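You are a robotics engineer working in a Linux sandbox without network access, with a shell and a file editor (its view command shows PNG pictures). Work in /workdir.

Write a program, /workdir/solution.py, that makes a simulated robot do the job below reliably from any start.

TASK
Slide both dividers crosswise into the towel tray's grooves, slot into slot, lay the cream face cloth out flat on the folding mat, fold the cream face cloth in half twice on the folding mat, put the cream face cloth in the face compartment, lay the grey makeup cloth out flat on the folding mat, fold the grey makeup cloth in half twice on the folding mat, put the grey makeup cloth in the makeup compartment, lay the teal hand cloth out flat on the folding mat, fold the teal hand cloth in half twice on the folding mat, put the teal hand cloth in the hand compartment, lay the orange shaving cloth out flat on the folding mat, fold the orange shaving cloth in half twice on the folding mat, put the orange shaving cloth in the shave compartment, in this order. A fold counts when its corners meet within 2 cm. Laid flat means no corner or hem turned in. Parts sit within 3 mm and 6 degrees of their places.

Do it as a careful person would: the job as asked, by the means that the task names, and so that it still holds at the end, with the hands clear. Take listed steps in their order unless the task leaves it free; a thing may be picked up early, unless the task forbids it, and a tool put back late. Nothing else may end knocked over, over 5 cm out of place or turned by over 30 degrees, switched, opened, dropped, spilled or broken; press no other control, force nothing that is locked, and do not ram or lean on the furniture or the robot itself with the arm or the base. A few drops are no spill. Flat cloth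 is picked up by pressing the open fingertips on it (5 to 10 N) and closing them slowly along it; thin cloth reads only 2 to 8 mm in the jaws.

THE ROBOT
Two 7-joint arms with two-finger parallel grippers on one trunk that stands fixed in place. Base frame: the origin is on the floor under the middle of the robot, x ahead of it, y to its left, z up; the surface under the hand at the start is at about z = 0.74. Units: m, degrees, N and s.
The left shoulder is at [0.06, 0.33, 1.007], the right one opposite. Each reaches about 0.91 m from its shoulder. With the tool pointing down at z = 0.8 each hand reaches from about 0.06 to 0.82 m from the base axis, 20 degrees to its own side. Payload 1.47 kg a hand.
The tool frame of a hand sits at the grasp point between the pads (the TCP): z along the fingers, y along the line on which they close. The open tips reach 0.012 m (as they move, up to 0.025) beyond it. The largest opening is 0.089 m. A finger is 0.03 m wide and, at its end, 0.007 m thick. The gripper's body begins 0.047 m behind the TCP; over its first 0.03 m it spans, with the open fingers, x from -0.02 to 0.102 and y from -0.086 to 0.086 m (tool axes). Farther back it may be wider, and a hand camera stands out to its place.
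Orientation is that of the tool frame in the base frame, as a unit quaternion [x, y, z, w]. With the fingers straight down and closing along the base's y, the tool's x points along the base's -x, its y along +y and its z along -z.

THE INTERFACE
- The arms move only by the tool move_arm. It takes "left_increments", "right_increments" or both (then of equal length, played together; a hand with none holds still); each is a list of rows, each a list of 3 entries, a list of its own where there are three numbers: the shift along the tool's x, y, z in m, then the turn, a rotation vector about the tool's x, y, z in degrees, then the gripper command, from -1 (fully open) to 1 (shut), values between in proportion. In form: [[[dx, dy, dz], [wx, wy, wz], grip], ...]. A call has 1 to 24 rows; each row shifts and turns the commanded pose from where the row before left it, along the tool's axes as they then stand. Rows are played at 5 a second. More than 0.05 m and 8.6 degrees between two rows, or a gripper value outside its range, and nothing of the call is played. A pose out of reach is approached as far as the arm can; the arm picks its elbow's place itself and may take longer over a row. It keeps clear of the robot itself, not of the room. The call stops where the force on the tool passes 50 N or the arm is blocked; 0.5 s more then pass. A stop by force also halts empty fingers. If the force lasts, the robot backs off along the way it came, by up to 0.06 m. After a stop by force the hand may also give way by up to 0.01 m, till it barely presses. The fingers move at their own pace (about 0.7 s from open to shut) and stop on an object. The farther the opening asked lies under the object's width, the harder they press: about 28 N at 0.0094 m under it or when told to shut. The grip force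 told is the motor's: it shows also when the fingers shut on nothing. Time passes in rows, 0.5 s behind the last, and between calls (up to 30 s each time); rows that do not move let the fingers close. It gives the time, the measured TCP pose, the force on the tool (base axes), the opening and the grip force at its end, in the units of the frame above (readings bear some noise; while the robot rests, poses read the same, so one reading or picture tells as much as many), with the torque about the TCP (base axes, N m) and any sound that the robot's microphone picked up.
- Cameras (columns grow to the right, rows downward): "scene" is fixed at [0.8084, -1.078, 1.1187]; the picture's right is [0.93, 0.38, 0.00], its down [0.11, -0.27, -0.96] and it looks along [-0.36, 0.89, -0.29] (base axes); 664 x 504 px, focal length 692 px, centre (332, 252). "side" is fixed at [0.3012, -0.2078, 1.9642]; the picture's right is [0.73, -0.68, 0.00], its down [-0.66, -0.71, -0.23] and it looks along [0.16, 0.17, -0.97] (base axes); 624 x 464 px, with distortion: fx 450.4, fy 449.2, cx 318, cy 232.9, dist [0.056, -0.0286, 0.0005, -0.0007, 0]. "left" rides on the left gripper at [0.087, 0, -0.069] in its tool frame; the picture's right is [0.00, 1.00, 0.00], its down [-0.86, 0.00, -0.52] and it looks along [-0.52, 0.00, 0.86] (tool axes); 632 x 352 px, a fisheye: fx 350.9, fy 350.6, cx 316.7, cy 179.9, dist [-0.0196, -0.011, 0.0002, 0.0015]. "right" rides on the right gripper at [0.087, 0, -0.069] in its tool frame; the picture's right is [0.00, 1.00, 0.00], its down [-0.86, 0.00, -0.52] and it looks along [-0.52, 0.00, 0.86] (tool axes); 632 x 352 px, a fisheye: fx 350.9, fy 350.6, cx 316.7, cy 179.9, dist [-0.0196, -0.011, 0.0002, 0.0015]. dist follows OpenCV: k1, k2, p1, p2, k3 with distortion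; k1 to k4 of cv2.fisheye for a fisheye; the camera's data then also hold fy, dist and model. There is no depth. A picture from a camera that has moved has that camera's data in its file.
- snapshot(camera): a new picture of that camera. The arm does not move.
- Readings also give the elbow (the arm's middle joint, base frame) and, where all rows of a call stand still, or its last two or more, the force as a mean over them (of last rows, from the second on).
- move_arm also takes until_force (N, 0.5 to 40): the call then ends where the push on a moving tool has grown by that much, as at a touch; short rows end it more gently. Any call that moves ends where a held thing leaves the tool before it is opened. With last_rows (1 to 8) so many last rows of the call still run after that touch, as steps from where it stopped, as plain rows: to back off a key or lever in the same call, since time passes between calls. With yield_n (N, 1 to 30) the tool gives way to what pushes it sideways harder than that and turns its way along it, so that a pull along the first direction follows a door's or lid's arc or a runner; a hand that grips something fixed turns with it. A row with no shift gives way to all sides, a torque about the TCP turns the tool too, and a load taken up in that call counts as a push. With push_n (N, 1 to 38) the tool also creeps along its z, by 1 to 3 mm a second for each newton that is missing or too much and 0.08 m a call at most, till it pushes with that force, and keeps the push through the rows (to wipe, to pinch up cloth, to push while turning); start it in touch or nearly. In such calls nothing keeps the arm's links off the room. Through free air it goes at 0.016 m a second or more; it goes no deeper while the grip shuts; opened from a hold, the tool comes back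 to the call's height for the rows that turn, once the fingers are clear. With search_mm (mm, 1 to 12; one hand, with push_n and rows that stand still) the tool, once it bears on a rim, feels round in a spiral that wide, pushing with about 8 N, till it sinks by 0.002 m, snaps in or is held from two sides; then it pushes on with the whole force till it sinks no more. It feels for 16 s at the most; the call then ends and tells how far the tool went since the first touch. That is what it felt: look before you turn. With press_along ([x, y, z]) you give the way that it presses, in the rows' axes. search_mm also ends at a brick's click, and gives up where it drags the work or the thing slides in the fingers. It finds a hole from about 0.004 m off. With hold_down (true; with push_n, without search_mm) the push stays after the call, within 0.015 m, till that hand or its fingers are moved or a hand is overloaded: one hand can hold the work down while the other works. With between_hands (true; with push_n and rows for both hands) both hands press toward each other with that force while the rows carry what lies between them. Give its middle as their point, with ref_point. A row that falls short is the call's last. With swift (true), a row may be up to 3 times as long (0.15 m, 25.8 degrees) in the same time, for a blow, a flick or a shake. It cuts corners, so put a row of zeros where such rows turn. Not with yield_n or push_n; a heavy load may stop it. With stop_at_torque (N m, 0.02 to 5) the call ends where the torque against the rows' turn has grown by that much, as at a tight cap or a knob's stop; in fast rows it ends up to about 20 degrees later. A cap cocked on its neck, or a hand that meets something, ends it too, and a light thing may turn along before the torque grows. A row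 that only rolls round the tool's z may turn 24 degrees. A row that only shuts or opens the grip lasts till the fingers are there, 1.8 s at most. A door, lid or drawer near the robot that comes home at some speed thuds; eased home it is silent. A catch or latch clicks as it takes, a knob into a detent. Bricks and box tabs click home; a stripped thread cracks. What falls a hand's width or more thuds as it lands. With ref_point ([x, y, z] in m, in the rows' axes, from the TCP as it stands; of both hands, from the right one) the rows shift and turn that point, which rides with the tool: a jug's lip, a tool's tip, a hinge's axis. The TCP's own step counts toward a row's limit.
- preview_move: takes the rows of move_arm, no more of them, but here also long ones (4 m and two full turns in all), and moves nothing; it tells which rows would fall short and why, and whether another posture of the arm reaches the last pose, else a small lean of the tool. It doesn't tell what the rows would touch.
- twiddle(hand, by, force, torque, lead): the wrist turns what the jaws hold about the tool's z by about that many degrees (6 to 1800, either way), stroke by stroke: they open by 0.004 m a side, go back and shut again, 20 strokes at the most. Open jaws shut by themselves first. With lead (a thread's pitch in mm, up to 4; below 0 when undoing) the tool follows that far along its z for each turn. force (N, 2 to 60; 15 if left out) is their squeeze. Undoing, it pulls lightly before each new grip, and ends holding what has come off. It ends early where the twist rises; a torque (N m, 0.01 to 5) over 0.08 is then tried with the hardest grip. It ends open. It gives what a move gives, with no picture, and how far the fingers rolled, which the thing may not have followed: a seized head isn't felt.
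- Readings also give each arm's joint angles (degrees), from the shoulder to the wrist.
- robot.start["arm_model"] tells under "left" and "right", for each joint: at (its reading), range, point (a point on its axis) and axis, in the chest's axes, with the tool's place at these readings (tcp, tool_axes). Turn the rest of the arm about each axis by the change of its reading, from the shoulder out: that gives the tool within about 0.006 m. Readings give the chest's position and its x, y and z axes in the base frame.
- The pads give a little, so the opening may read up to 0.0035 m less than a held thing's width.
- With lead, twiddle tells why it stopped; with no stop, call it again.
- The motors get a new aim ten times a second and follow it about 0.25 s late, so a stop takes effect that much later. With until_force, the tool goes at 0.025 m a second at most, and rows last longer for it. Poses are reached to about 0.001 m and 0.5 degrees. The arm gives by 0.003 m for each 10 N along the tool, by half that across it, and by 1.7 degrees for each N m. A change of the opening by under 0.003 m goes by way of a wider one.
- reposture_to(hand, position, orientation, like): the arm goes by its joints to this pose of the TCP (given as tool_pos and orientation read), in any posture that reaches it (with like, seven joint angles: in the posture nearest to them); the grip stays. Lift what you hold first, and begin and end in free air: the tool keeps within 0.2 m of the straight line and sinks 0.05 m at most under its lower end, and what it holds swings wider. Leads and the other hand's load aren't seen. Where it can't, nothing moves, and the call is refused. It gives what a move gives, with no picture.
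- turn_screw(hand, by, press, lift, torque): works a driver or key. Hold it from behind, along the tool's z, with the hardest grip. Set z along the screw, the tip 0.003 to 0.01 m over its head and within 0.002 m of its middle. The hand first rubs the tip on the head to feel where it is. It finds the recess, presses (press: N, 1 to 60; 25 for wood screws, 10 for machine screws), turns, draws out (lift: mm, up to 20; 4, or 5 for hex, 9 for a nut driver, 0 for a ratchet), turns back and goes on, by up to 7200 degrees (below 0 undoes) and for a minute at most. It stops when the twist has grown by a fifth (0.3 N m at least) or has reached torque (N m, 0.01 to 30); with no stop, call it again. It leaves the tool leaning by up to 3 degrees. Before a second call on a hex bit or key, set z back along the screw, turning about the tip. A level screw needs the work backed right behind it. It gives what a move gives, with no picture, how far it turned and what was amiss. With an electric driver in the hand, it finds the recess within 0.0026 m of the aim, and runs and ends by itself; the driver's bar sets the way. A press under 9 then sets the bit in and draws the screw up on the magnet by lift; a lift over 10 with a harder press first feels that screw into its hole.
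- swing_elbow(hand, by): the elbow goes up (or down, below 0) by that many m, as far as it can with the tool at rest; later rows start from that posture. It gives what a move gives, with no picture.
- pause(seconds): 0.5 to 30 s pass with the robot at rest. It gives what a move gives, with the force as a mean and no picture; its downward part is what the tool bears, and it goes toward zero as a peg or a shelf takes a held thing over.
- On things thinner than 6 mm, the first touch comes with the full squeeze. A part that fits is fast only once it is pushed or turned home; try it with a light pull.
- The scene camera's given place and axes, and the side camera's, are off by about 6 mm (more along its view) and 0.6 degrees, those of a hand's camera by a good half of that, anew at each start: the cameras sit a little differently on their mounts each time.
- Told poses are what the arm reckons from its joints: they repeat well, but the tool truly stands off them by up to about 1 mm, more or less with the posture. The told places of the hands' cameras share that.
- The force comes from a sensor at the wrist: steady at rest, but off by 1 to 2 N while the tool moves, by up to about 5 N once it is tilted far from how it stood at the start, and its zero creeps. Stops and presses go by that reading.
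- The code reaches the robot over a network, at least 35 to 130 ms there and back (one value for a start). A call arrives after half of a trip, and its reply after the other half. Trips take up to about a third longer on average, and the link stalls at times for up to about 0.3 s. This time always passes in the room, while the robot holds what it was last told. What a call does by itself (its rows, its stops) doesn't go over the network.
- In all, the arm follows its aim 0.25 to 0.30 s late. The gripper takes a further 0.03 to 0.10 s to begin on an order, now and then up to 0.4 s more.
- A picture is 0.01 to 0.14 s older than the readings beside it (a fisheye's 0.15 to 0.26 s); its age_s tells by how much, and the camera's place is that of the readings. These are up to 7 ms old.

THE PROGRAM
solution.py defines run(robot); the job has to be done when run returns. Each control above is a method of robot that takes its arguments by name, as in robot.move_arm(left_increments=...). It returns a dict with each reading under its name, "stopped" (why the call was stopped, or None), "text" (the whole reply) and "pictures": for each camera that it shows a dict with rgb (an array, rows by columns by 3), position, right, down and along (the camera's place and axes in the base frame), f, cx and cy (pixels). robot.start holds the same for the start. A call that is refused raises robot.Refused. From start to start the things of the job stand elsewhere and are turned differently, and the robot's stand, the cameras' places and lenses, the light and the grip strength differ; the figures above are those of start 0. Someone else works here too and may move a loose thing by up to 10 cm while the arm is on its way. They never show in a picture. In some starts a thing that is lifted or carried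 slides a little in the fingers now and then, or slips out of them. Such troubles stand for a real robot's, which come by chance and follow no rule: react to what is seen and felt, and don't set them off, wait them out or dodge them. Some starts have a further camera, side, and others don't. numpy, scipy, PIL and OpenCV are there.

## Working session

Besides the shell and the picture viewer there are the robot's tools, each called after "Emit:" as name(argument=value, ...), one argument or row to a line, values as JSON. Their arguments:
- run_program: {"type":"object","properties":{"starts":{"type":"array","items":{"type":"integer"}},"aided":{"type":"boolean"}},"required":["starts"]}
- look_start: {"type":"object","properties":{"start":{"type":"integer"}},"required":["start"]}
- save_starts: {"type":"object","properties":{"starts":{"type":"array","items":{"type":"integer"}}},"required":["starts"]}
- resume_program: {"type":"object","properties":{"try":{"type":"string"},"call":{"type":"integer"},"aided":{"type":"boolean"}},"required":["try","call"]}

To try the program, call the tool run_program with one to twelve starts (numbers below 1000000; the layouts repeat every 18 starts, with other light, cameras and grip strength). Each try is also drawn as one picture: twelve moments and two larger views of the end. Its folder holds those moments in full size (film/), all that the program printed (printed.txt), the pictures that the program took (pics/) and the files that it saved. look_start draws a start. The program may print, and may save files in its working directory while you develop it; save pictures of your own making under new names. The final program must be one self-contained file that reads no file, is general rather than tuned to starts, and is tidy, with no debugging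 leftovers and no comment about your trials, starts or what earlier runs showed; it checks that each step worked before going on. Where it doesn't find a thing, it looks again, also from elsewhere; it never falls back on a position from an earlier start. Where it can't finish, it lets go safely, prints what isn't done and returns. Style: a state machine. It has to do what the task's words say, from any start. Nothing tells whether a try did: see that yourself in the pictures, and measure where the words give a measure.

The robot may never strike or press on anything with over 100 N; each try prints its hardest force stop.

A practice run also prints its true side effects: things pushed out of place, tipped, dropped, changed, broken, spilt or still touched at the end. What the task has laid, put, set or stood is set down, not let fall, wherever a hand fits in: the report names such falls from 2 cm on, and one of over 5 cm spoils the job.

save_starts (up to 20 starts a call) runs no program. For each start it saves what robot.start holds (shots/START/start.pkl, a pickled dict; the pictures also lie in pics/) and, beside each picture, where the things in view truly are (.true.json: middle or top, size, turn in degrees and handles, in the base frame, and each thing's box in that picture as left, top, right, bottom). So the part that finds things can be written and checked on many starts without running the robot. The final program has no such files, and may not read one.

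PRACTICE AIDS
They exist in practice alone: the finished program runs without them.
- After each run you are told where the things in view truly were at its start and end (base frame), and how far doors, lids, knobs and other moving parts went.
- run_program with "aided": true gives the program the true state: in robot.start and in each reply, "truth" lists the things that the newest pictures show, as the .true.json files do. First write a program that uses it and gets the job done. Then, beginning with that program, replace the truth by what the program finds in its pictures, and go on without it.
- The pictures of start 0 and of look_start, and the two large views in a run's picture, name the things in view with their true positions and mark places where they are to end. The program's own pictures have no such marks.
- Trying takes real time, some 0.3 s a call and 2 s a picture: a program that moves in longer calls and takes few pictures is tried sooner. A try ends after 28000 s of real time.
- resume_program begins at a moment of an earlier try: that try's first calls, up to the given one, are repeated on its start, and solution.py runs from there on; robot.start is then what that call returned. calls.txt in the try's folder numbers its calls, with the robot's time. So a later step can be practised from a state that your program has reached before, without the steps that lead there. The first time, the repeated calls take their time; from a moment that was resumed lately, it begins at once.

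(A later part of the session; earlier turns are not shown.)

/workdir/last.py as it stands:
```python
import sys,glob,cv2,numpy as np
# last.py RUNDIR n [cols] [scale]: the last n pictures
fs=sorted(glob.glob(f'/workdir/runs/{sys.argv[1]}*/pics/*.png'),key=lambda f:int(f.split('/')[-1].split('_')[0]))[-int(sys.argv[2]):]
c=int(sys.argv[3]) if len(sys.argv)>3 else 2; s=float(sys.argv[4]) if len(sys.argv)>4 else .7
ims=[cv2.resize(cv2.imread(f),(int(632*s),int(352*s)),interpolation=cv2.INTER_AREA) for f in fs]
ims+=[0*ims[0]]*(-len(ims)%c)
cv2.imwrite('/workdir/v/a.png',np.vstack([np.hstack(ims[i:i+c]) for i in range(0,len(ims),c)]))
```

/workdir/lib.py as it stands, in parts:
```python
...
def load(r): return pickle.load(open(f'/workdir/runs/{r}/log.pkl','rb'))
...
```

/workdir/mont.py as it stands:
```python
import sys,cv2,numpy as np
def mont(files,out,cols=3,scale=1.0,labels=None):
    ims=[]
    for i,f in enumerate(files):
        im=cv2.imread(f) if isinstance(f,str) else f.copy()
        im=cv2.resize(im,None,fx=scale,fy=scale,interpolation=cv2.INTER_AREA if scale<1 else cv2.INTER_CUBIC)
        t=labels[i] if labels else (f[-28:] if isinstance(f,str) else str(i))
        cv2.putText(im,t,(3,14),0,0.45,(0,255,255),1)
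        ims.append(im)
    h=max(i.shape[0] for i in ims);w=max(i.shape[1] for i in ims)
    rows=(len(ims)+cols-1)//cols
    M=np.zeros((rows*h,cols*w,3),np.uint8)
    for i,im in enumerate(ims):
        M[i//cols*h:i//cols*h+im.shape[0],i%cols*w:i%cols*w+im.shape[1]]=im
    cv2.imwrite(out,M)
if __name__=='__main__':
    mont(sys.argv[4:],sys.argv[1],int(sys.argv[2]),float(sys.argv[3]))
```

```bash
cd /workdir && cat src/c_vision.py src/d_eyes.py src/e_outline.py
```

```text
# ---------------------------------------------------------------- cameras

class Slab:
    """A level rectangle: its centre, its yaw in degrees, its half sizes and the height of its top."""

    def __init__(self, centre, yaw, half, z):
        self.centre, self.yaw, self.half, self.z = np.array(centre, float), float(yaw), np.array(half, float), z
        self.axes = np.array([direction(yaw), direction(yaw + 90)])

    def at(self, *local):
        return self.centre + np.squeeze(local) @ self.axes

    def local(self, xy):
        return (np.asarray(xy) - self.centre) @ self.axes.T

    def outside(self, xy):
        """How far points lie outside; negative inside."""
        return (np.abs(self.local(xy)) - self.half).max(-1)

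    def placed(self, x, y, yaw):
        return Slab((x, y), yaw, self.half, self.z)


class Grid:
    """A level raster: rows run along the yaw's direction and columns to its left."""

    def __init__(self, centre, half, z, cell=0.001, yaw=0.0):
        self.frame, self.cell = Slab(centre, yaw, np.broadcast_to(half, 2), z), cell
        shape = np.round(2 * self.frame.half / cell).astype(int) + 1
        self.xy = self.frame.at(np.stack(np.indices(shape), -1) * cell - self.frame.half)
        self.points = np.dstack([self.xy, np.full(shape, z)])

    def disc(self, diameter):
        return cv2.getStructuringElement(cv2.MORPH_ELLIPSE, (int(diameter / self.cell) | 1,) * 2)

    def blob(self, mask, thinnest):
        """The largest part of a mask, without holes and without streaks thinner than the given width."""
        parts, count = ndimage.label(cv2.morphologyEx(mask.astype(np.uint8), cv2.MORPH_OPEN, self.disc(thinnest)))
        if count == 0:
            return np.zeros_like(mask)
        core = parts == 1 + np.argmax(np.bincount(parts.ravel())[1:])
        return ndimage.binary_fill_holes(mask & (cv2.dilate(core.astype(np.uint8), self.disc(thinnest)) > 0))

    def area(self, mask):
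        return mask.sum() * self.cell ** 2

    def outline(self, mask):
        """The border of a mask's largest part: points 1 mm apart, counter-clockwise."""
        contours = cv2.findContours(mask.astype(np.uint8), cv2.RETR_EXTERNAL, cv2.CHAIN_APPROX_NONE)[0]
        columns, rows = max(contours, key=cv2.contourArea)[:, 0].T
        points = ndimage.gaussian_filter1d(self.xy[rows, columns], 1.5, axis=0, mode="wrap")
        if cv2.contourArea(points.astype(np.float32), True) < 0:
            points = points[::-1]
        points = np.vstack([points, points[:1]])
        way = np.r_[0, np.cumsum(np.linalg.norm(np.diff(points, axis=0), axis=1))]
        return np.column_stack([np.interp(np.arange(0, way[-1], 0.001), way, c) for c in points.T])


class View:
    """A picture of a hand camera, with the table's colour and a correction of the camera's seat on its mount."""

    def __init__(self, picture, white, mount):
        self.picture = picture
        self.focal = np.array([picture["f"], picture["fy"]])
        self.centre = np.array([picture["cx"], picture["cy"]])
        self.told = Rotation.from_matrix(np.column_stack([picture[k] for k in ("right", "down", "along")]))
        self.seat(mount)
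        self.rgb = ((picture["rgb"] + 4.0) / (white + 4.0)).astype(np.float32)

    def seat(self, mount):
        self.place = self.picture["position"] + self.told.apply(mount[:3])
        self.axes = (self.told * Rotation.from_rotvec(mount[3:])).as_matrix()

    def hide(self, points):
        """Blanks what lies behind the convex body of these points."""
        if ((points - self.place) @ self.axes[:, 2]).max() > 0:
            mask = np.zeros(self.rgb.shape[:2], np.uint8)
            cv2.fillConvexPoly(mask, cv2.convexHull(self.pixels(points).round().astype(np.int32)), 1)
            self.rgb[mask > 0] = np.nan

    def bend(self, angle):
        return angle * np.polyval(np.r_[self.picture["dist"][::-1], 1], angle ** 2)

    def pixels(self, points):
        local = (np.asarray(points) - self.place) @ self.axes
        radius = np.hypot(local[..., 0], local[..., 1]) + 1e-12
        angle = np.minimum(np.arctan2(radius, local[..., 2]), 1.4)
        return local[..., :2] * (self.bend(angle) / radius)[..., None] * self.focal + self.centre

    def rays(self, pixels):
        flat = (np.asarray(pixels) - self.centre) / self.focal
        bent = np.linalg.norm(flat, axis=-1) + 1e-12
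        angle = bent
        for _ in range(8):
            angle = angle + bent - self.bend(angle)
        return np.concatenate([flat * (np.sin(angle) / bent)[..., None], np.cos(angle)[..., None]], -1) @ self.axes.T

    def on_plane(self, pixels, z):
        rays = self.rays(pixels)
        return self.place[:2] + rays[..., :2] * ((z - self.place[2]) / rays[..., 2])[..., None]

    def sample(self, points):
        """Colours relative to the table's at an array (rows, columns, 3) of points; NaN where unseen."""
        where = self.pixels(points).astype(np.float32)
        return cv2.remap(self.rgb, where[..., 0], where[..., 1], cv2.INTER_LINEAR, borderValue=(np.nan,) * 3)


def composite(views, grid):
    """The grid's colours, each from the nearest camera that sees it."""
    samples = np.array([view.sample(grid.points) for view in views])
    far = np.array([np.linalg.norm(grid.xy - view.place[:2], axis=-1) for view in views]) + 9 * np.isnan(samples[..., 0])
    return np.take_along_axis(samples, far.argmin(0)[None, ..., None], 0)[0]


def tones(rgb):
    """Log brightness, red over green, and yellow over blue less the yellowing of shadows."""
    r, g, b = np.moveaxis(np.log(rgb), -1, 0)
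    brightness = (r + g + b) / 3
    return np.stack([brightness, r - g, (r + g) / 2 - b + 0.1 * brightness], -1)


def shows(rgb, *names):
    """Where the colours are nearest to one of the named surfaces."""
    misfit = (((tones(rgb)[..., None, :] - np.float32(list(TONES.values()))) * np.float32([0.05, 1.5, 1])) ** 2).sum(-1)
    return np.isin(misfit.argmin(-1), [list(TONES).index(name) for name in names]) & np.isfinite(rgb[..., 0])


def peak(values):
    """The index of each row's maximum, between whole numbers."""
    index = np.nan_to_num(values[:, 1:-1], nan=-np.inf).argmax(1) + 1
    a, b, c = (values[np.arange(len(values)), index + k] for k in (-1, 0, 1))
    return index + np.clip(np.nan_to_num(0.5 * (a - c) / (a - 2 * b + c - 1e-12)), -1, 1)


def border_pixels(view, slab, name, reach):
    """Where the borders of the mat or the tray show in a view: (axis, sign, height, pixels) for each side."""
    sides, across = [], np.arange(-reach - 0.005, reach + 0.005, 0.0005)
    for axis, sign in ((0, 1), (0, -1), (1, 1), (1, -1)):
        z = TABLE_Z if sign * slab.local(view.place[:2])[axis] > slab.half[axis] else slab.z
        out = sign * slab.axes[axis]
        feet = slab.centre + out * slab.half[axis] + np.outer(
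            np.linspace(-0.92, 0.92, 30) * slab.half[1 - axis], slab.axes[1 - axis])
        rgb = np.mean([view.sample(lifted(feet[:, None] + across[:, None] * out + shift * left_of(out), z))
                       for shift in (-0.003, -0.001, 0.001, 0.003)], 0)
        contrast = rgb @ ((-1, 0, 1) if name == "tray" else (0, 0, 1))
        index = 10 + peak(ndimage.gaussian_filter1d(contrast, 1.5, axis=1, order=1)[:, 10:-10])
        rows, whole = np.arange(len(feet)), index.round().astype(int)
        inner, outer = (rows, whole - 7), (rows, whole + 7)
        good = shows(rgb[inner], *SURFACES[name]) & (contrast[outer] > contrast[inner] + 0.12)
        good &= shows(rgb[outer], "table", "cream") | (shows(rgb[outer], "mat") & (name != "mat"))
        points = feet + np.outer(across[0] + 0.0005 * index, out)
        sides.append((axis, sign, z, view.pixels(lifted(points[good], z))))
    return sides


def border_misfit(view, slab, sides):
    return np.concatenate([sign * slab.local(view.on_plane(pixels, z))[:, axis] - slab.half[axis]
                           for axis, sign, z, pixels in sides])


def fit_slab(slab, name, views):
    """Moves a slab onto its borders in the views; returns the misfit of its worst side, and the slab."""
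    for reach in (0.02, 0.008):
        borders = [(view, border_pixels(view, slab, name, reach)) for view in views]
        side_of = np.concatenate([np.full(len(side[3]), k) for _, sides in borders for k, side in enumerate(sides)])
        seen = np.flatnonzero(np.bincount(side_of, minlength=4) >= 4)
        if len(seen) < 3:
            return np.inf, slab
        fit = optimize.least_squares(
            lambda x: np.concatenate([border_misfit(view, slab.placed(*x), sides) for view, sides in borders]),
            np.r_[slab.centre, slab.yaw], loss="soft_l1", f_scale=0.001, x_scale=[0.001, 0.001, 0.2], ftol=1e-4)
        slab = slab.placed(*fit.x)
    return max(np.median(np.abs(fit.fun[side_of == k])) for k in seen), slab


def likeliest(grid, evidence, half):
    """The centre and yaw of the rectangle that covers the most evidence."""
    stencil, best = Grid((0, 0), 0.3, 0, grid.cell), []
    for yaw in range(-90, 90, 3):
        inside = Slab((0, 0), yaw, half, 0).outside(stencil.xy) < 0
        score = cv2.filter2D(evidence.astype(np.float32), -1, (inside / inside.sum()).astype(np.float32),
                             borderType=cv2.BORDER_CONSTANT)
        best.append((score.max(), yaw, grid.xy.reshape(-1, 2)[score.argmax()]))
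    _, yaw, centre = max(best)
    return centre, yaw


def gripper_parts(width):
    """Convex bodies, in the tool frame, around the pads, the knuckles and, last, the rest of the hand."""
    def body(*sections):
        return np.array([(x, y, z) for xs, ys, z in sections for x in xs for y in ys])

    tip, half = tip_reach(width) + 0.002, width / 2
    waist = ((-0.017, 0.017), (half - 0.002, half + 0.017), tip - 0.042)
    pad = body(((-0.013, 0.013), (half - 0.002, half + 0.009), tip), waist)
    knuckle = body(waist, ((-0.020, 0.020), (half - 0.008, half + 0.025), tip - 0.055))
    palm = body(*[((-0.05, 0.11), (-0.08, 0.08), z) for z in (-0.04, -0.35)])
    return pad, pad * [1, -1, 1], knuckle, knuckle * [1, -1, 1], palm


def table_grid(z):
    return Grid((0.55, 0.0), (0.5, 0.95), z, 0.005)


class Eyes:
    """Takes pictures with the hand cameras and keeps the places of the mat and the tray up to date."""

    def __init__(self, robot, hands):
        self.robot, self.hands = robot, hands
        self.white, self.mount = {}, {hand: np.zeros(6) for hand in HANDS}
        self.slabs, self.table = {}, None

    def snap(self, hand):
        picture = self.robot.snapshot(camera=hand)["pictures"][hand]
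        if hand not in self.white:
            colours = picture["rgb"].reshape(-1, 3)
            self.white[hand] = np.median(colours[colours.min(1) >= np.percentile(colours.min(1), 80)], 0)
        view = View(picture, self.white[hand], self.mount[hand])
        view.hand = hand
        for owner in HANDS:
            for part in gripper_parts(self.hands.width(owner))[:-1 if owner == hand else None]:
                view.hide(self.hands.rotation(owner).apply(part) + self.hands.reading[owner + "_tool_pos"])
        return view

    def look(self, *cameras, **poses):
        """Brings the hands to the poses and returns a view for each of the cameras."""
        self.hands.travel(**poses)
        return [self.snap(hand) for hand in cameras]

    def update(self, name, views, afresh=False):
        """Measures the mat or the tray, near its last place or else anywhere; tells whether it was found."""
        fits = [] if afresh else [fit_slab(self.slabs[name], name, views)]
        if afresh or fits[0][0] > 0.003:
            half, z = SLABS[name]
            grid = table_grid(z)
            rgb = composite(views, grid)
            centre, yaw = likeliest(grid, shows(rgb, *SURFACES[name]) - 0.5 * shows(rgb, "table", "divider"), half)
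            fits += [fit_slab(Slab(centre, wrap(yaw + turn, 180), half, z), name, views) for turn in (0, 90)]
        misfit, slab = min(fits, key=lambda fit: fit[0])
        found = misfit < (0.007 if self.mount["right"].any() else 0.016)
        if found:
            self.slabs[name] = slab
        return found

    def calibrate(self, views):
        """Finds how the cameras sit on the hands, so that all views agree on the mat and the tray."""
        def apply(x):
            self.mount = {"left": x[:6], "right": x[6:12]}
            self.slabs = {name: slab.placed(*p) for (name, slab), p in zip(self.slabs.items(), x[12:].reshape(2, 3))}
            for view in views:
                view.seat(self.mount[view.hand])

        def misfit(x):
            apply(x)
            return np.concatenate([border_misfit(view, self.slabs[name], sides) for view, name, sides in borders]
                                  + [x[:12] * np.tile(np.repeat([0.3, 0.17], 3), 2)])

        x = np.concatenate([self.mount[hand] for hand in HANDS] + [np.r_[s.centre, s.yaw] for s in self.slabs.values()])
        for reach in (0.012, 0.004):
            borders = [(view, name, border_pixels(view, slab, name, reach))
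                       for view in views for name, slab in self.slabs.items()]
            x = optimize.least_squares(misfit, x, loss="soft_l1", f_scale=0.0005, ftol=1e-4,
                                       x_scale=np.r_[np.full(12, 0.001), [0.001, 0.001, 0.2] * 2]).x
            apply(x)

    def mark_table(self):
        """Marks the work area round the mat; it begins where the mat or the tray does, whichever is nearer."""
        mat, tray = self.slabs["mat"], self.slabs["tray"]
        ahead = direction(wrap(mat.yaw, 90))
        near = min(s.centre @ ahead - np.abs(s.axes @ ahead) @ s.half for s in (mat, tray)) - 0.002
        self.table = Slab(mat.centre + ahead * (near + 0.3 - mat.centre @ ahead), heading(ahead), (0.3, 0.7), TABLE_Z)

    def spot_dividers(self, views):
        """The rough centre and yaw of the dividers that stand outside the tray."""
        grid = table_grid(0.772)
        rgb = composite(views, grid)
        free = (self.slabs["tray"].outside(grid.xy) > 0.005) & (self.table.outside(grid.xy) < 0)
        return likeliest(grid, shows(rgb, "divider", "tray", "cream") & (tones(rgb)[..., 0] < -0.8) & free, (0.17, 0.03))

    def silhouette(self, colour, views, grid):
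        """Where every view that sees the spot shows the cloth of this colour, and where no view sees."""
        samples = [cv2.GaussianBlur(view.sample(grid.points), (3, 3), 0) for view in views]
        unseen = np.all([np.isnan(rgb[..., 0]) for rgb in samples], 0) | (self.table.outside(grid.xy) > 0)
        mask = np.all([shows(rgb, colour) | np.isnan(rgb[..., 0]) for rgb in samples], 0) & ~unseen
        return grid.blob(mask, 0.013), unseen

    def cloth(self, colour, views, centre, half=0.3, z=MAT_Z + 0.002):
        """The outline of a cloth near a place, or None."""
        grid = Grid(centre, half, z, 0.00125)
        mask, unseen = self.silhouette(colour, views, grid)
        if grid.area(mask) < 0.004:
            return None
        cut = grid.xy[unseen & (cv2.dilate(mask.astype(np.uint8), grid.disc(0.006)) > 0)]
        return Outline(grid.outline(mask), grid.area(mask), grid.xy[mask].mean(0), cut)


def find_divider(view, length, centre, allowed):
    """The top edge of the standing divider of this length, seen from above, or None."""
    grid = Grid(centre, 0.25, DIVIDER_Z)
    brightness, red, yellow = np.moveaxis(np.nan_to_num(tones(cv2.GaussianBlur(view.sample(grid.points), (3, 3), 0))), -1, 0)
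    ridge = cv2.morphologyEx(red - 0.45 * yellow, cv2.MORPH_TOPHAT, grid.disc(0.017))
    points = grid.xy[(ridge > 0.09) & (brightness < -0.6) & (red > 0.13) & (red < 0.42) & allowed(grid.xy)]
    best = 0.25, None
    for _ in range(3):
        if len(points) < 300:
            break
        offsets = np.round((points[::3] - centre) @ direction(np.arange(0, 180, 0.5)) / 0.002).astype(int) + 200
        votes = ndimage.uniform_filter1d(np.array([np.bincount(o, minlength=401) for o in offsets.T], float), 3)
        angle, offset = np.unravel_index(votes.argmax(), votes.shape)
        across = np.abs((points - centre) @ direction(angle / 2) - (offset - 200) * 0.002)
        line, points = points[across < 0.005], points[across > 0.015]
        middle = line.mean(0)
        along = np.linalg.eigh(np.cov(line.T))[1][:, 1]
        way = np.arange(-0.25, 0.25, 0.0005)
        profile = tones(view.sample(lifted(middle + np.outer(way, along), DIVIDER_Z)[None]))[0, :, 0]
        step = np.nan_to_num(np.roll(profile, -5) - np.roll(profile, 5))
        span = int(round(length / 0.0005))
        ends = np.minimum(-ndimage.minimum_filter1d(step, 9)[:-span], ndimage.maximum_filter1d(step, 9)[span:])
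        first = 12 + ends[12:-12].argmax()
        filled = np.histogram((line - middle) @ along, 30, (way[first], way[first] + length))[0] > 5
        if filled.mean() > 0.55 and ends[first] > best[0]:
            slope = ndimage.gaussian_filter1d(np.exp(profile), 1.5, order=1)
            found = peak(np.array([-slope[first - 12:first + 13], slope[first + span - 12:first + span + 13]])) - 12
            middle = middle + along * (way[first] + length / 2 + 0.0005 * found.mean())
            best = ends[first], Slab(middle, heading(along), (length / 2, 0.0025), DIVIDER_Z)
    return best[1]


def read_labels(view, tray):
    """Which quarter of the tray bears which word, as signs along the tray's axes."""
    def pattern(ink):
        strokes = (np.diff(1 * (ink > 0.5)) > 0).sum(1)
        rows, columns = np.nonzero((ink > 0.5) & (ndimage.median_filter(strokes, 5) >= 0.3 * strokes.max())[:, None])
        if len(rows) < 20:
            raise Trouble("the tray's labels can't be read")
        crop = cv2.resize(ink[rows.min():rows.max() + 1, columns.min():columns.max() + 1], (96, 16),
                          interpolation=cv2.INTER_AREA)
        crop = cv2.GaussianBlur(crop, (0, 0), 1.5)
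        return unit((crop - crop.mean()).ravel()), np.log((np.ptp(columns) + 1) / (np.ptp(rows) + 1))

    words = [pattern(cv2.putText(np.zeros((120, 500), np.uint8), word.upper(), (20, 80), cv2.FONT_HERSHEY_TRIPLEX,
                                 2, 1, 3).astype(np.float32)) for word in COMPARTMENTS.values()]
    quarters, inks = [np.array(q) for q in ((1, 1), (1, -1), (-1, 1), (-1, -1))], []
    for quarter in quarters:
        red = view.sample(Grid(tray.at(quarter * (tray.half / 2 - 0.002)), 0.07, FLOOR_Z, yaw=tray.yaw).points)[..., 0]
        red = np.nan_to_num(red, nan=np.nanmedian(red))[::-1, ::-1].copy()
        ink = 1 - red / cv2.morphologyEx(red, cv2.MORPH_CLOSE, np.ones((11, 11)))
        inks.append(np.clip(ink / np.percentile(ink, 99), 0, 1))
    best = None
    for turn in range(4):
        scores = np.array([[seen @ word - 0.5 * abs(shape - word_shape) for word, word_shape in words]
                           for seen, shape in (pattern(np.rot90(ink, turn)) for ink in inks)])
        order = optimize.linear_sum_assignment(-scores.T)[1]
        total = scores[order, range(4)].sum()
        if best is None or total > best[0]:
            best = total, order
    return {word: quarters[i] for word, i in zip(COMPARTMENTS.values(), best[1])}


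class Corner:
    """A pointed place of an outline: its tip, the directions of its two legs, and how much it looks like a hem's corner."""

    def __init__(self, points, index):
        def leg(sign):
            run = points[(index + sign * np.arange(4, 120)) % len(points)]
            way = unit(run[20:26].mean(0) - run[:6].mean(0))
            stray = np.abs((run - run[:26].mean(0)) @ left_of(way)) > 0.0015 + 0.08 * 0.001 * np.arange(len(run))
            return run[:26].mean(0), way, 0.001 * (4 + np.r_[stray, True].argmax())

        (a, self.back, self.back_length), (b, self.on, self.on_length) = leg(-1), leg(1)
        self.index, self.inward = index, unit(self.back + self.on)
        self.angle = (heading(self.back) - heading(self.on)) % 360
        meeting = a + self.back * ((b - a) @ left_of(self.on)) / (self.back @ left_of(self.on) + 1e-9)
        blunt = distance(meeting, points[index])
        self.tip = meeting if blunt < 0.006 else points[index]
        self.merit = (np.exp(-((self.angle - 88) / 26) ** 2) / (1 + (blunt / 0.006) ** 2)
                      * np.sqrt(min(self.back_length, 0.08) * min(self.on_length, 0.08)) / 0.08)


class Outline:
    """The outline of a cloth as seen from above; cut holds the points where it runs out of sight."""

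    def __init__(self, points, area, centre, cut):
        self.points, self.area, self.centre, self.cut = points, area, centre, cut

    def corners(self):
        ahead, behind = np.roll(self.points, -14, 0) - self.points, self.points - np.roll(self.points, 14, 0)
        turn = wrap(np.degrees(np.arctan2(*ahead.T[::-1]) - np.arctan2(*behind.T[::-1])))
        tips = np.flatnonzero((turn > 32) & (turn == ndimage.maximum_filter1d(turn, 31, mode="wrap")))
        return [Corner(self.points, i) for i in tips
                if not len(self.cut) or np.linalg.norm(self.cut - self.points[i], axis=1).min() > 0.008]

    def stretch(self, first, last):
        return self.points[np.arange(first, first + (last - first) % len(self.points) + 1) % len(self.points)]

    def quadrangle(self):
        """The corners, counter-clockwise, of the four lines that fit the outline best, and its farthest stray from them."""
        centre, size, yaw = cv2.minAreaRect(self.points.astype(np.float32))
        local = Slab(centre, yaw, size, 0).local(self.points)
        tips = [int((local @ signs).argmax()) for signs in ((1, 1), (-1, 1), (-1, -1), (1, -1))]
        normals, offsets, stray = [], [], 0.0
        for first, last in zip(tips, np.roll(tips, -1)):
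            side = self.stretch(first, last)
            if len(side) < 40:
                return self.points[tips], np.inf
            normals.append(np.linalg.eigh(np.cov(side[8:-8].T))[1][:, 0])
            offsets.append(side[8:-8].mean(0) @ normals[-1])
            stray = max(stray, np.abs(side @ normals[-1] - offsets[-1]).max())
        corners = np.array([np.linalg.lstsq([normals[k - 1], normals[k]], [offsets[k - 1], offsets[k]])[0]
                            for k in range(4)])
        return corners, max(stray, *(np.linalg.norm(self.points - c, axis=1).min() for c in corners))
```

```bash
cd /workdir && cat src/q.py src/dev.py src/x2.py src/x3.py b.sh tr.sh st.py; ./b.sh x2
```

```text
np.set_printoptions(precision=4,suppress=True,linewidth=200,legacy='1.25')
import traceback
DATA=[]
class Dev(Job):
    SNAP=('held','scoop','free','f1','f2','laid'); LIMIT=900; LOOPS=4
    def true(s):
        S=s.robot
        t=S.truth(s.item) if s.todo else None
        if not t: return ''
        if s.item in DIVIDERS:
            tr=S.truth('face compartment'); return f"{((np.array(t['centre'])-tr['top']-[.0905,-.0855,.0225])*1e3).round(1)} yaw{t['yaw']} tilt{t['tilt']} trayyaw{tr['yaw']}"
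        c=np.array(t['own_corners']); m=np.array(S.truth('folding mat')['top']); d=np.sort([distance(c[i],c[j]) for i in range(4) for j in range(i)])
        return f"{((c-m)*1e3).round().astype(int).tolist()} open{t['lies_open']} top{round((t['top_z']-.743)*1e3)} d{(d*1e3).round().astype(int).tolist()}".replace(', ',',')
    def rec(s,tag,*a):
        t=s.robot.truth(s.item) if s.todo else None
        if t and 'own_corners' in t:
            DATA.append(dict(item=s.item,tag=tag,a=a,call=len(s.robot.log)-1,t=s.robot.now,c=np.array(t['own_corners'])-s.robot.truth('folding mat')['top'],top=t['top_z']-.743,open=t['lies_open'],T=dict(T),seen=None if s.corners is None else s.mat.local(s.corners),mid=t['centre'],comp=s.robot.truth(COMPARTMENTS[s.item]+' comp')['top']))
            pickle.dump(DATA,open('data.pkl','wb'))
    def note(s,*a):
        s.rec(*a)
        s.robot.say('   .',*[round(x,4) if isinstance(x,float) else x for x in a],'|',s.true() if a[0] not in ('rect','edge') else '')
        if s.SNAP and a[0] in s.SNAP: s.robot.snapshot(camera='right' if a[0]!='hang' else 'scene')
    def tune(s): pass
    def step(s,state):
        S=s.robot; item=s.todo[0] if s.todo else ''
        if state is State.FIND_CLOTH and not s.tries(state): s.tune()
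        if S.now>s.LIMIT or os.path.exists('/workdir/STOP'): raise Trouble('dev limit')
        if item in COMPARTMENTS and max(s.tries(State.DRAW_OUT),s.tries(State.SPREAD))>s.LOOPS and state is State.INSPECT: raise Trouble('dev loops')
        if item in DIVIDERS and s.tries(state)>4: raise Trouble('dev loops')
        n=super().step(state)
        keep=s.todo; s.todo=[item] if item else []; s.rec(state.name,n.name); S.say(f'@{len(S.log)-1} t={S.now:.0f}',item,state.name,'->',n.name,s.true()); s.todo=keep
        if state is State.SURVEY:
            save_eyes(s.eyes); t=S.truth('folding mat')
            if t and len(s.eyes.slabs)>1: S.say('   . cal',*[(((s.eyes.slabs[n].centre-t['top'][:2]-o)*1e3).round(1),round(s.eyes.slabs[n].yaw,2)) for n,o in (('mat',0),('tray',[.065,-.39]))])
        return n
def run(robot):
    cv2.setNumThreads(1)
    S = Spy(robot)
    try: Exp(S).run()
    except Exception: S.say(traceback.format_exc()); print('CRASH',traceback.format_exc()[-400:])
    finally: S.dump()
def restore(s,run):
    d=pickle.load(open(f'/workdir/runs/{run}/eyes.pkl','rb')); E=s.eyes; E.white,E.mount=d['white'],d['mount']; E.slabs={k:Slab(*v) for k,v in d['slabs'].items()}; E.mark_table()
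    s.quarters={'face':np.array([-1,1]),'makeup':np.array([-1,-1]),'hand':np.array([1,1]),'shave':np.array([1,-1])}
import time, os, pickle, re
START = int(re.findall(r'start(\d+)', os.getcwd())[-1]) if 'start' in os.getcwd() else 0
class Spy:
    def __init__(s, robot):
        s.r = robot; s.start = robot.start; s.Refused = robot.Refused; s.log = [('start', {}, robot.start)]; s.t0 = time.time()
        s.f = open('trace.txt', 'w'); s.T = {}; s.note(robot.start); s.now = robot.start.get('time', 0)
        if 'arm_model' not in s.start:
            s.start = dict(s.start); s.start.update(robot.pause(seconds=0.5)); s.start['arm_model'] = pickle.load(open('/workdir/shots/0/start.pkl', 'rb'))['arm_model']
    def note(s, r):
        for t in r.get('truth') or []: s.T[t['name']] = t
    def truth(s, name):
        for k, t in s.T.items():
            if name in k: return t
    def say(s, *a):
        print(*a, file=s.f, flush=True)
    def __getattr__(s, name):
        def f(**kw):
            t = time.time()
            try: r = getattr(s.r, name)(**kw)
            except s.r.Refused as e:
                s.say('REFUSED', name, e); raise
            s.log.append((name, kw, r)); s.note(r); s.now = r.get('time', s.now)
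            hs = [h for h in ('left', 'right') if h + '_increments' in kw or kw.get('hand') == h]
            ex = {k: v for k, v in r.items() if not k.startswith(('left_', 'right_', 'chest')) and k not in ('stopped', 'text', 'time', 'truth', 'pictures', 'taken') and 'joints allow' not in k}
            s.say(f"#{len(s.log)-1} {name[:4]} t={s.now} w={time.time()-t:.0f}", *[f"{k[:1] if 'incr' in k else k}={len(v) if 'incr' in k else v}" for k, v in kw.items() if k not in ('position','orientation','like')],
                  *[f"{h[0].upper()}{r[h+'_tool_pos']} F{r[h+'_force']} w{r[h+'_grip_width']} g{r[h+'_finger_force']}".replace(', ', ',') for h in hs if h+'_tool_pos' in r], (r.get('stopped') or '')[:90], ex or '')
            return r
        return f
    def dump(s):
        pickle.dump(s.log, open('log.pkl', 'wb')); print('wall', round(time.time() - s.t0), 'began', time.strftime('%H:%M:%S', time.gmtime(s.t0)))
def save_eyes(E):
    pickle.dump(dict(white=E.white,mount=E.mount,slabs={k:(s.centre,s.yaw,s.half,s.z) for k,s in E.slabs.items()}),open('eyes.pkl','wb'))
class Exp(Dev):
    def run(s):
        restore(s,'018_start3010'); s.todo=['cream']; H=s.hands
        st=State.INSPECT
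        for k in range(4): st=s.step(st)
VAR=dict(f2_pat=(0,1),f2_deep=(.022,.03),st_off=(.02,.035,.05),st_deep=(.036,.048),st_lean=(0,25))
class Exp(Dev):
    LIMIT=1000
    def tune(s):
        k=(START%6)*4+list(COMPARTMENTS).index(s.item); r=np.random.default_rng(5)
        for n,v in VAR.items(): T[n]=v[r.permutation(24)[k]%len(v)]
#!/bin/sh
cd /workdir; if [ -n "$1" ]; then cat src/[a-z]_*.py src/dev.py src/q.py src/$1.py > solution.py; else cat src/[a-z]_*.py > solution.py; fi; python lint.py
#!/bin/sh
for d in /workdir/runs/$1*; do echo "== ${d##*/}"; grep -E "^@|^   \.|stopped|reach|REFUSED|Error" $d/trace.txt | grep -E "${2:-.}" | grep -v "as much as was asked" | sed 's/array//g; s/  */ /g; s/ trayyaw-90.0//' | cut -c1-${3:-230}; done
from lib import *
import sys
def trials(pat):
    out=[]
    for d in sorted(glob.glob(f'/workdir/runs/{pat}*/data.pkl')):
        D=pickle.load(open(d,'rb')); cur=None
        for e in D:
            if e['tag']=='INSPECT' and e['a'][0]=='FOLD_ONCE':
                c=e['c']; idx=[int((c[:,:2]@s).argmax()) for s in ((1,1),(-1,1),(-1,-1),(1,-1))]
                cur=dict(run=d.split('/')[-2],item=e['item'],idx=idx,T=e['T'],S={}); out.append(cur); st='flat'
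            elif e['tag'] in('INSPECT','FIND_CLOTH','RECOVER'):
                if cur is not None and cur['item']==e['item']: cur['end']=e['tag']
                cur=None
            if cur is not None:
                tag=e['tag']
                while tag in cur['S']: tag+='+'
                cur['S'][tag]=dict(e,c=e['c'][cur['idx']]*1e3)
    return out
def spread(c,n=2): return max(np.linalg.norm((c[i]-c[j])[:n]) for i in range(4) for j in range(i))
def f(v): return '('+','.join(f'{x:.0f}' for x in v)+')'
def rel(c): return ''.join(f(np.r_[(c[i]-c[1])[:2]]) for i in (0,3,2))+f'={spread(c):.0f}/{spread(c,3):.0f}'
if __name__=='__main__':
    tr=trials(sys.argv[1]); keys=[k for k in tr[0]['T'] if len({t['T'][k] for t in tr})>1]; vals={k:sorted({t['T'][k] for t in tr}) for k in keys}; print(vals)
    for t in tr:
        S=t['S']; o=[t['run'][9:],t['item'][:2],''.join(str(vals[k].index(t['T'][k])) for k in keys)]
        if 'FOLD_ONCE' in S: c=S['FOLD_ONCE']['c']; o+=['1:'+f(c[0]-c[1])+f(c[3]-c[2])]
        for n in sys.argv[2:] or ('FOLD_AGAIN','laid','STOW'):
            if n in S: o+=[n[:1]+':'+rel(S[n]['c'])+f"h{S[n]['top']*1e3:.0f}"]
        print(*o,t.get('end',''))
built ok 1458 lines
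```

Emit:
resume_program(
  try="018_start3010",
  call=88,
  aided=true,
)

```text
start 3010: the program ran to its end; ended at 230 s after 38 calls; force stops 1, the hardest at 58 N; side effects: none; picture: runs/026_start3010/film.png
truly, at the start (base frame, m): short tray divider middle [0.645, -0.42, 0.766], turned -90.0 degrees; long tray divider middle [0.685, -0.42, 0.766], turned -90.0 degrees; cream face cloth middle [0.323, 0.295, 0.76], its own corners [[0.255, 0.229, 0.743], [0.34, 0.251, 0.743], [0.408, 0.245, 0.746], [0.283, 0.416, 0.748]], 37% lying open; folding mat top [0.365, 0.0, 0.743], turned -90.0 degrees; face compartment top [0.339, -0.305, 0.745], turned -90.0 degrees; grey makeup cloth middle [0.625, 0.327, 0.76], its own corners [[0.678, 0.252, 0.743], [0.662, 0.342, 0.743], [0.661, 0.418, 0.743], [0.51, 0.281, 0.748]], 36% lying open; makeup compartment top [0.339, -0.476, 0.745], turned -90.0 degrees; teal hand cloth middle [0.622, 0.113, 0.758], its own corners [[0.626, 0.202, 0.749], [0.677, 0.11, 0.743], [0.49, 0.065, 0.746], [0.702, 0.032, 0.745]], 37% lying open; hand compartment top [0.52, -0.305, 0.745], turned -90.0 degrees; orange shaving cloth middle [0.596, -0.111, 0.759], its own corners [[0.535, -0.031, 0.743], [0.551, -0.126, 0.743], [0.55, -0.201, 0.745], [0.722, -0.068, 0.749]], 39% lying open; shave compartment top [0.52, -0.476, 0.745], turned -90.0 degrees; bamboo towel tray middle [0.43, -0.39, 0.76], turned -90.0 degrees
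truly, at the end (base frame, m): short tray divider middle [0.438, -0.395, 0.767], turned -90.0 degrees; long tray divider middle [0.438, -0.394, 0.767], turned 0.0 degrees; cream face cloth middle [0.346, -0.313, 0.759], its own corners [[0.285, -0.252, 0.766], [0.299, -0.237, 0.748], [0.289, -0.264, 0.755], [0.288, -0.257, 0.749]], 27% lying open; folding mat top [0.365, 0.0, 0.743], turned -90.0 degrees; face compartment top [0.346, -0.31, 0.745], turned -90.0 degrees; grey makeup cloth middle [0.625, 0.327, 0.76], its own corners [[0.678, 0.252, 0.743], [0.662, 0.342, 0.743], [0.661, 0.418, 0.743], [0.51, 0.281, 0.748]], 36% lying open; makeup compartment top [0.347, -0.481, 0.745], turned -90.0 degrees; teal hand cloth middle [0.622, 0.113, 0.758], its own corners [[0.626, 0.202, 0.749], [0.677, 0.11, 0.743], [0.49, 0.065, 0.746], [0.702, 0.032, 0.745]], 37% lying open; hand compartment top [0.527, -0.309, 0.745], turned -90.0 degrees; orange shaving cloth middle [0.596, -0.111, 0.759], its own corners [[0.535, -0.031, 0.743], [0.551, -0.126, 0.743], [0.55, -0.201, 0.745], [0.722, -0.068, 0.749]], 39% lying open; shave compartment top [0.528, -0.48, 0.745], turned -90.0 degrees; bamboo towel tray middle [0.437, -0.395, 0.76], turned -90.0 degrees
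wall 190 began 19:35:29
```

```bash
cd /workdir && ./tr.sh 026; python last.py 026 16 4 0.6
```

```text
== 026_start3010
 . rect [[0.117, 0.127], [-0.14, 0.127], [-0.135, -0.128], [0.121, -0.123]] [0.256 0.255 0.257 0.249] 0.0048 0.0653 | 
@3 t=169 cream INSPECT -> FOLD_ONCE [[-134,-128,5],[119,-127,12],[120,125,9],[-137,129,5]] open1.0 top12 d[252,253,257,257,359,362]
 . pinch 0.0076 0.0076 | [[-134,-128,5],[122,-124,9],[109,119,9],[-137,129,5]] open0.99 top16 d[243,246,256,257,347,362]
 . held | [[-134,-128,5],[-92,-106,37],[-98,125,15],[-137,129,6]] open0.51 top37 d[40,57,232,241,256,257]
 . free | [[-134,-128,4],[-127,-127,10],[-136,128,12],[-137,129,4]] open0.51 top22 d[8,9,255,256,256,257]
 . f1 | [[-134,-128,4],[-127,-127,10],[-135,129,12],[-137,129,5]] open0.52 top22 d[7,9,256,256,257,257]
 . rect [[-0.013, 0.126], [-0.139, 0.129], [-0.135, -0.127], [-0.008, -0.124]] [0.126 0.256 0.127 0.251] 0.005 0.0325 | 
@14 t=188 cream FOLD_ONCE -> FOLD_AGAIN [[-134,-128,4],[-127,-127,10],[-135,129,12],[-137,129,5]] open0.52 top22 d[7,9,256,256,257,257]
#16 move t=193.9 w=9 r=15 push_n=7 R[0.292,-0.1089,0.7716] F[-0.6,2.2,3.4] w0.0111 g5.7 stopped in row 10 (right hand): the force on the tool passed its limit at 58 N (the readin {'stops so far': '1, the hardest at 58 N', 'stopped
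 . scoop 0.0111 | [[-125,-126,4],[-118,-124,11],[-137,121,12],[-137,129,5]] open0.49 top23 d[10,11,246,247,254,255]
 . held | [[-131,87,31],[-124,90,35],[-137,122,11],[-137,129,5]] open0.25 top49 d[9,9,41,42,50,51]
 . free | [[-139,132,23],[-130,150,14],[-137,123,9],[-137,129,4]] open0.28 top38 d[8,17,19,22,24,28]
 . f2 | [[-140,132,22],[-130,150,12],[-137,123,9],[-137,129,4]] open0.28 top36 d[8,16,18,23,24,28]
 . rect [[-0.009, 0.137], [-0.141, 0.152], [-0.15, 0.008], [-0.012, 0.016]] [0.133 0.145 0.138 0.121] 0.0116 0.0181 | 
@26 t=207 cream FOLD_AGAIN -> STOW [[-140,132,22],[-130,150,12],[-137,123,9],[-137,129,4]] open0.28 top36 d[8,16,18,23,24,28]
 . scoop 0.0111 | [[-134,116,43],[-126,134,25],[-135,123,14],[-133,126,10]] open0.25 top43 d[5,18,18,27,30,34]
 . hang | [[-75,-369,210],[-68,-342,202],[-77,-353,187],[-77,-347,183]] open0.11 top210 d[7,21,22,28,29,35]
 . held | [[-74,-299,42],[-66,-274,32],[-75,-279,15],[-74,-274,14]] open0.23 top47 d[5,20,20,28,34,38]
 . laid | [[-80,-252,23],[-66,-237,5],[-76,-264,12],[-77,-257,6]] open0.27 top38 d[9,17,18,23,27,30]
@38 t=230 cream STOW -> REVIEW [[-80,-252,23],[-66,-237,5],[-76,-264,12],[-77,-257,6]] open0.27 top38 d[9,17,18,23,27,30]
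```

View /workdir/v/a.png

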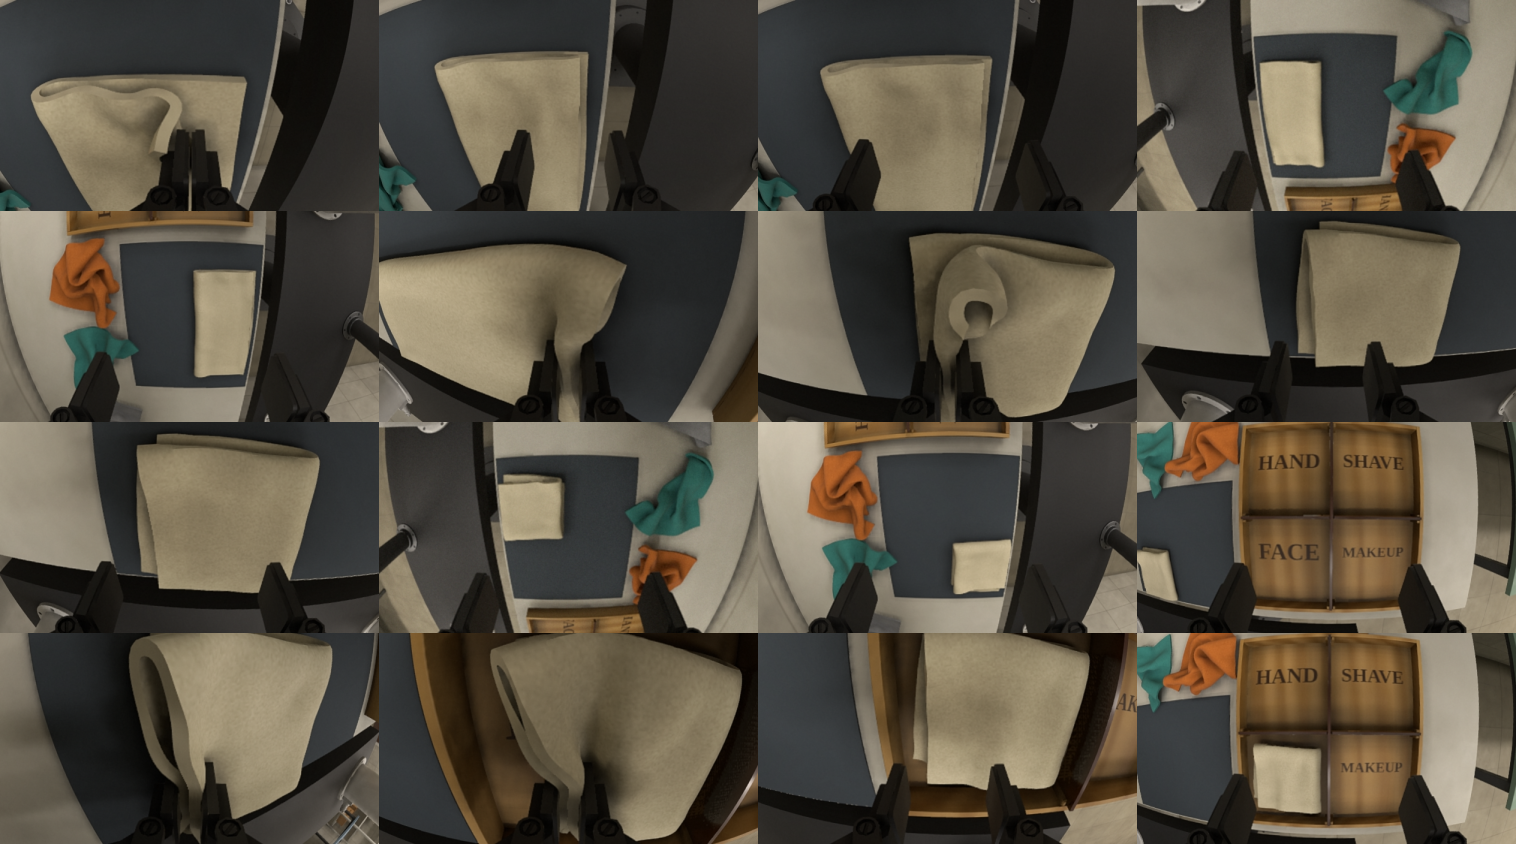

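```bash
cd /workdir && grep -c "passed its limit" runs/02[3-6]*/trace.txt | grep -v ":0"; python - <<'E'
import pickle
L=pickle.load(open('runs/026_start3010/log.pkl','rb'))
print(L[16][2]['stopped'][:400]); print({k:v for k,v in L[16][2].items() if k.startswith('right_')})
E
python st.py 025 f2 STOW | cut -c1-150; cat lib.py | head -50; cat t3.py
```

```text
runs/026_start3010/trace.txt:1
stopped in row 10 (right hand): the force on the tool passed its limit at 58 N (the readings are from after the stop); the commanded pose is now the measured one
{'right_tool_pos': [0.292, -0.1089, 0.7716], 'right_orientation': [0.991, 0.006, -0.003, -0.137], 'right_force': [-0.6, 2.2, 3.4], 'right_ft_torque': [0.15, -0.02, 0.0], 'right_grip_width': 0.0111, 'right_finger_force': 5.7, 'right_joint angles': [96.6, -9.2, -56.5, 166.1, 27.3, 10.3, 12.7], 'right_elbow': [0.1059, -0.3431, 1.3008]}
{'f2_deep': [0.022, 0.03], 'f2_pat': [0, 1], 'st_off': [0.02, 0.035, 0.05], 'st_deep': [0.036, 0.048], 'st_lean': [0, 25]}
3112 cr 11010 1:(1,4,13)(0,4,13) f:(0,6)(-2,12)(-4,0)=12/26h34 S:(-1,9)(12,3)(5,-13)=23/31h49 
3112 gr 00201 1:(19,2,15)(18,2,12) f:(18,2)(18,3)(-1,-20)=30/34h43 S:(24,8)(29,9)(8,-7)=30/33h42 
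3112 te 11111 1:(20,3,11)(15,5,5) f:(21,6)(16,15)(-3,5)=24/27h40 S:(21,2)(23,5)(0,-4)=25/28h41 
3112 or 10001 1:(0,1,7)(-1,3,10) f:(1,6)(0,19)(-1,7)=19/24h38 S:(24,48)(24,63)(22,55)=67/67h47 
3113 cr 11000 1:(3,1,8)(-4,6,8) f:(3,5)(-2,14)(2,8)=14/19h41 S:(29,30)(26,42)(24,37)=49/49h39 
3113 gr 01200 1:(19,0,9)(2,7,16) f:(20,2)(1,3)(0,-16)=27/31h53 S:(32,16)(4,4)(3,-17)=44/47h48 
3113 te 00001 1:(22,2,8)(4,7,10) f:(23,5)(3,-3)(-3,-17)=34/34h40 S:(18,-9)(6,-9)(-7,-21)=28/29h43 
3113 or 10110 1:(4,-4,10)(0,4,10) f:(4,-1)(-2,14)(-3,5)=16/20h40 S:(5,-5)(8,6)(5,3)=11/20h42 
3114 cr 00210 1:(10,1,6)(33,6,4) f:(9,0)(34,0)(0,-15)=37/38h45 S:(5,-7)(34,-6)(-4,-20)=40/41h43 
3114 gr 11100 1:(17,1,12)(10,6,14) f:(16,2)(9,12)(-2,2)=18/22h37 S:(40,3)(33,13)(19,7)=40/40h40 
3114 te 11100 1:(25,3,7)(-1,6,6) f:(25,4)(-1,6)(-1,1)=26/27h39 S:(27,-1)(4,8)(-2,2)=29/30h39 
3114 or 01101 1:(34,7,13)(1,11,14) f:(34,10)(-2,-5)(-5,-10)=44/45h42 S:(37,9)(6,-1)(2,-3)=38/40h46 
3115 cr 01001 1:(2,5,9)(3,10,20) f:(1,4)(-1,3)(-2,-15)=19/22h43 S:(4,8)(4,6)(-7,-10)=21/24h42 
3115 gr 00211 1:(0,3,16)(-6,7,9) f:(-2,4)(0,6)(5,-7)=14/23h44 S:(0,1)(3,0)(2,-14)=15/26h41 
3115 te 01210 1:(-8,1,11)(-5,5,11) f:(-8,2)(-10,0)(-6,-15)=17/26h47 S:(-3,5)(-9,-1)(-12,-18)=25/35h45 
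3115 or 11100 1:(1,0,6)(-3,4,12) f:(4,5)(5,18)(7,9)=19/22h40 S:(28,29)(27,28)(26,13)=40/41h41 
3116 cr 11210 1:(4,1,8)(-6,5,12) f:(4,5)(2,18)(6,9)=18/22h39 S:(8,13)(9,22)(5,8)=24/24h43 
3116 gr 11001 1:(-6,-4,16)(7,10,17) f:(-10,-3)(-2,4)(-8,-5)=11/30h37 S:(-16,-7)(0,1)(-10,-5)=18/26h47 
3116 te 00211 1:(19,-5,7)(1,-4,11) f:(19,-3)(-3,3)(-5,-19)=29/31h45 S:(17,-10)(-1,0)(-7,-25)=28/32h38 
3116 or 00110 1:(0,3,13)(-2,8,14) f:(-1,5)(-4,-2)(-1,-11)=16/23h46 S:(-3,3)(0,-2)(-3,-16)=19/29h45 
3117 cr 00210 1:(-9,0,9)(-4,6,11) f:(-7,3)(-9,-2)(-4,-17)=20/26h46 S:(-2,2)(-2,-8)(-3,-23)=25/31h45 
3117 gr 10101 1:(-2,2,13)(-8,6,11) f:(-5,1)(1,23)(7,12)=23/26h40 S:(20,12)(25,40)(32,36)=48/49h34 
3117 te 10011 1:(-4,3,12)(-10,8,12) f:(-5,5)(-2,17)(6,10)=17/24h34 S:(-8,8)(-6,17)(-1,11)=18/32h58 
3117 or 00011 1:(-5,-1,9)(0,3,5) f:(-4,-1)(-1,8)(-3,-18)=26/27h49 S:(-4,-8)(6,5)(-4,-21)=28/29h35 
import glob,pickle,json
exec(''.join(open(f).read() for f in sorted(glob.glob('/workdir/src/[a-z]_*.py'))))
from mont import mont
def truth(s):
    T={}
    for f in glob.glob(f'/workdir/shots/{s%18}/pics/*.true.json'):
        for t in json.load(open(f))['things']: T[t['name']]=t
    return T
def load(r): return pickle.load(open(f'/workdir/runs/{r}/log.pkl','rb'))
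def u8(a): return np.nan_to_num(a).clip(0,255).astype(np.uint8)[...,::-1].copy()
np.set_printoptions(precision=3,suppress=True,linewidth=200)
class Replay:
    """Eyes on a logged run"""
    def __init__(s,run):
        s.L=load(run); s.start=s.L[0][2]; s.H=Hands(s); s.E=Eyes(s,s.H)
        try: d=pickle.load(open(f'/workdir/runs/{run}/eyes.pkl','rb')); s.E.white,s.E.mount=d['white'],d['mount']; s.E.slabs={k:Slab(*v) for k,v in d['slabs'].items()}
        except FileNotFoundError: pass
    def snapshot(s,camera): return s.L[s.i][2]
    def view(s,i):
        s.i=i; s.H.reading=[r for n,k,r in s.L[:i+1] if 'left_tool_pos' in r][-1]
        return s.E.snap(list(s.L[i][2]['pictures'])[0])
    def truth(s,i,name):
        for n,k,r in s.L[i::-1]:
            for t in r.get('truth') or []:
                if name in t['name']: return t
def show(rgb): return u8(rgb*170)
PAL=np.array([[200,200,200],[90,60,40],[40,120,160],[170,240,250],[140,120,120],[130,140,20],[20,90,230],[20,70,90],[0,0,120],[255,0,255],[0,255,0]],np.uint8)
def lab(rgb):
    o=np.zeros(rgb.shape,np.uint8)
    for i,n in enumerate(TONES): o[shows(rgb,n)]=PAL[i]
    return o
from lib import *
import sys
from st import trials,f
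rows=[]
for t in sum([trials(a) for a in sys.argv[1:]],[]):
    S=t['S']
    if 'f2' not in S: continue
    L=load(t['run']); h='right'
    m=np.array(next(x for r in L for x in r[2].get('truth') or [] if 'folding mat' in x['name'])['top'])
    tcp=lambda tag:(np.array(L[S[tag]['call']][2][h+'_tool_pos'])-m-[0,0,.025])*1e3
    w=lambda tag:L[S[tag]['call']][2][h+'_grip_width']*1e3
    c=lambda tag:S[tag]['c']
    y=lambda tag,ref:f(c(tag)[[3,2],1]-tcp(ref)[1])
    rows.append((t['T']['f2_deep'],t['run'][-2:]+t['item'][0],f"w{w('scoop'):.1f} {w('held+'):.1f} pre{y('FOLD_ONCE','scoop')} held{y('held+','held+')} end{y('f2','held+')} low{f((c('f2')-c('FOLD_ONCE'))[[1,0],1])} hand{(tcp('held+')-c('FOLD_ONCE')[1])[1]:.0f} dx{(c('f2')[2]-c('f2')[1])[0]:.0f}"))
for r in sorted(rows): print(*r)
```

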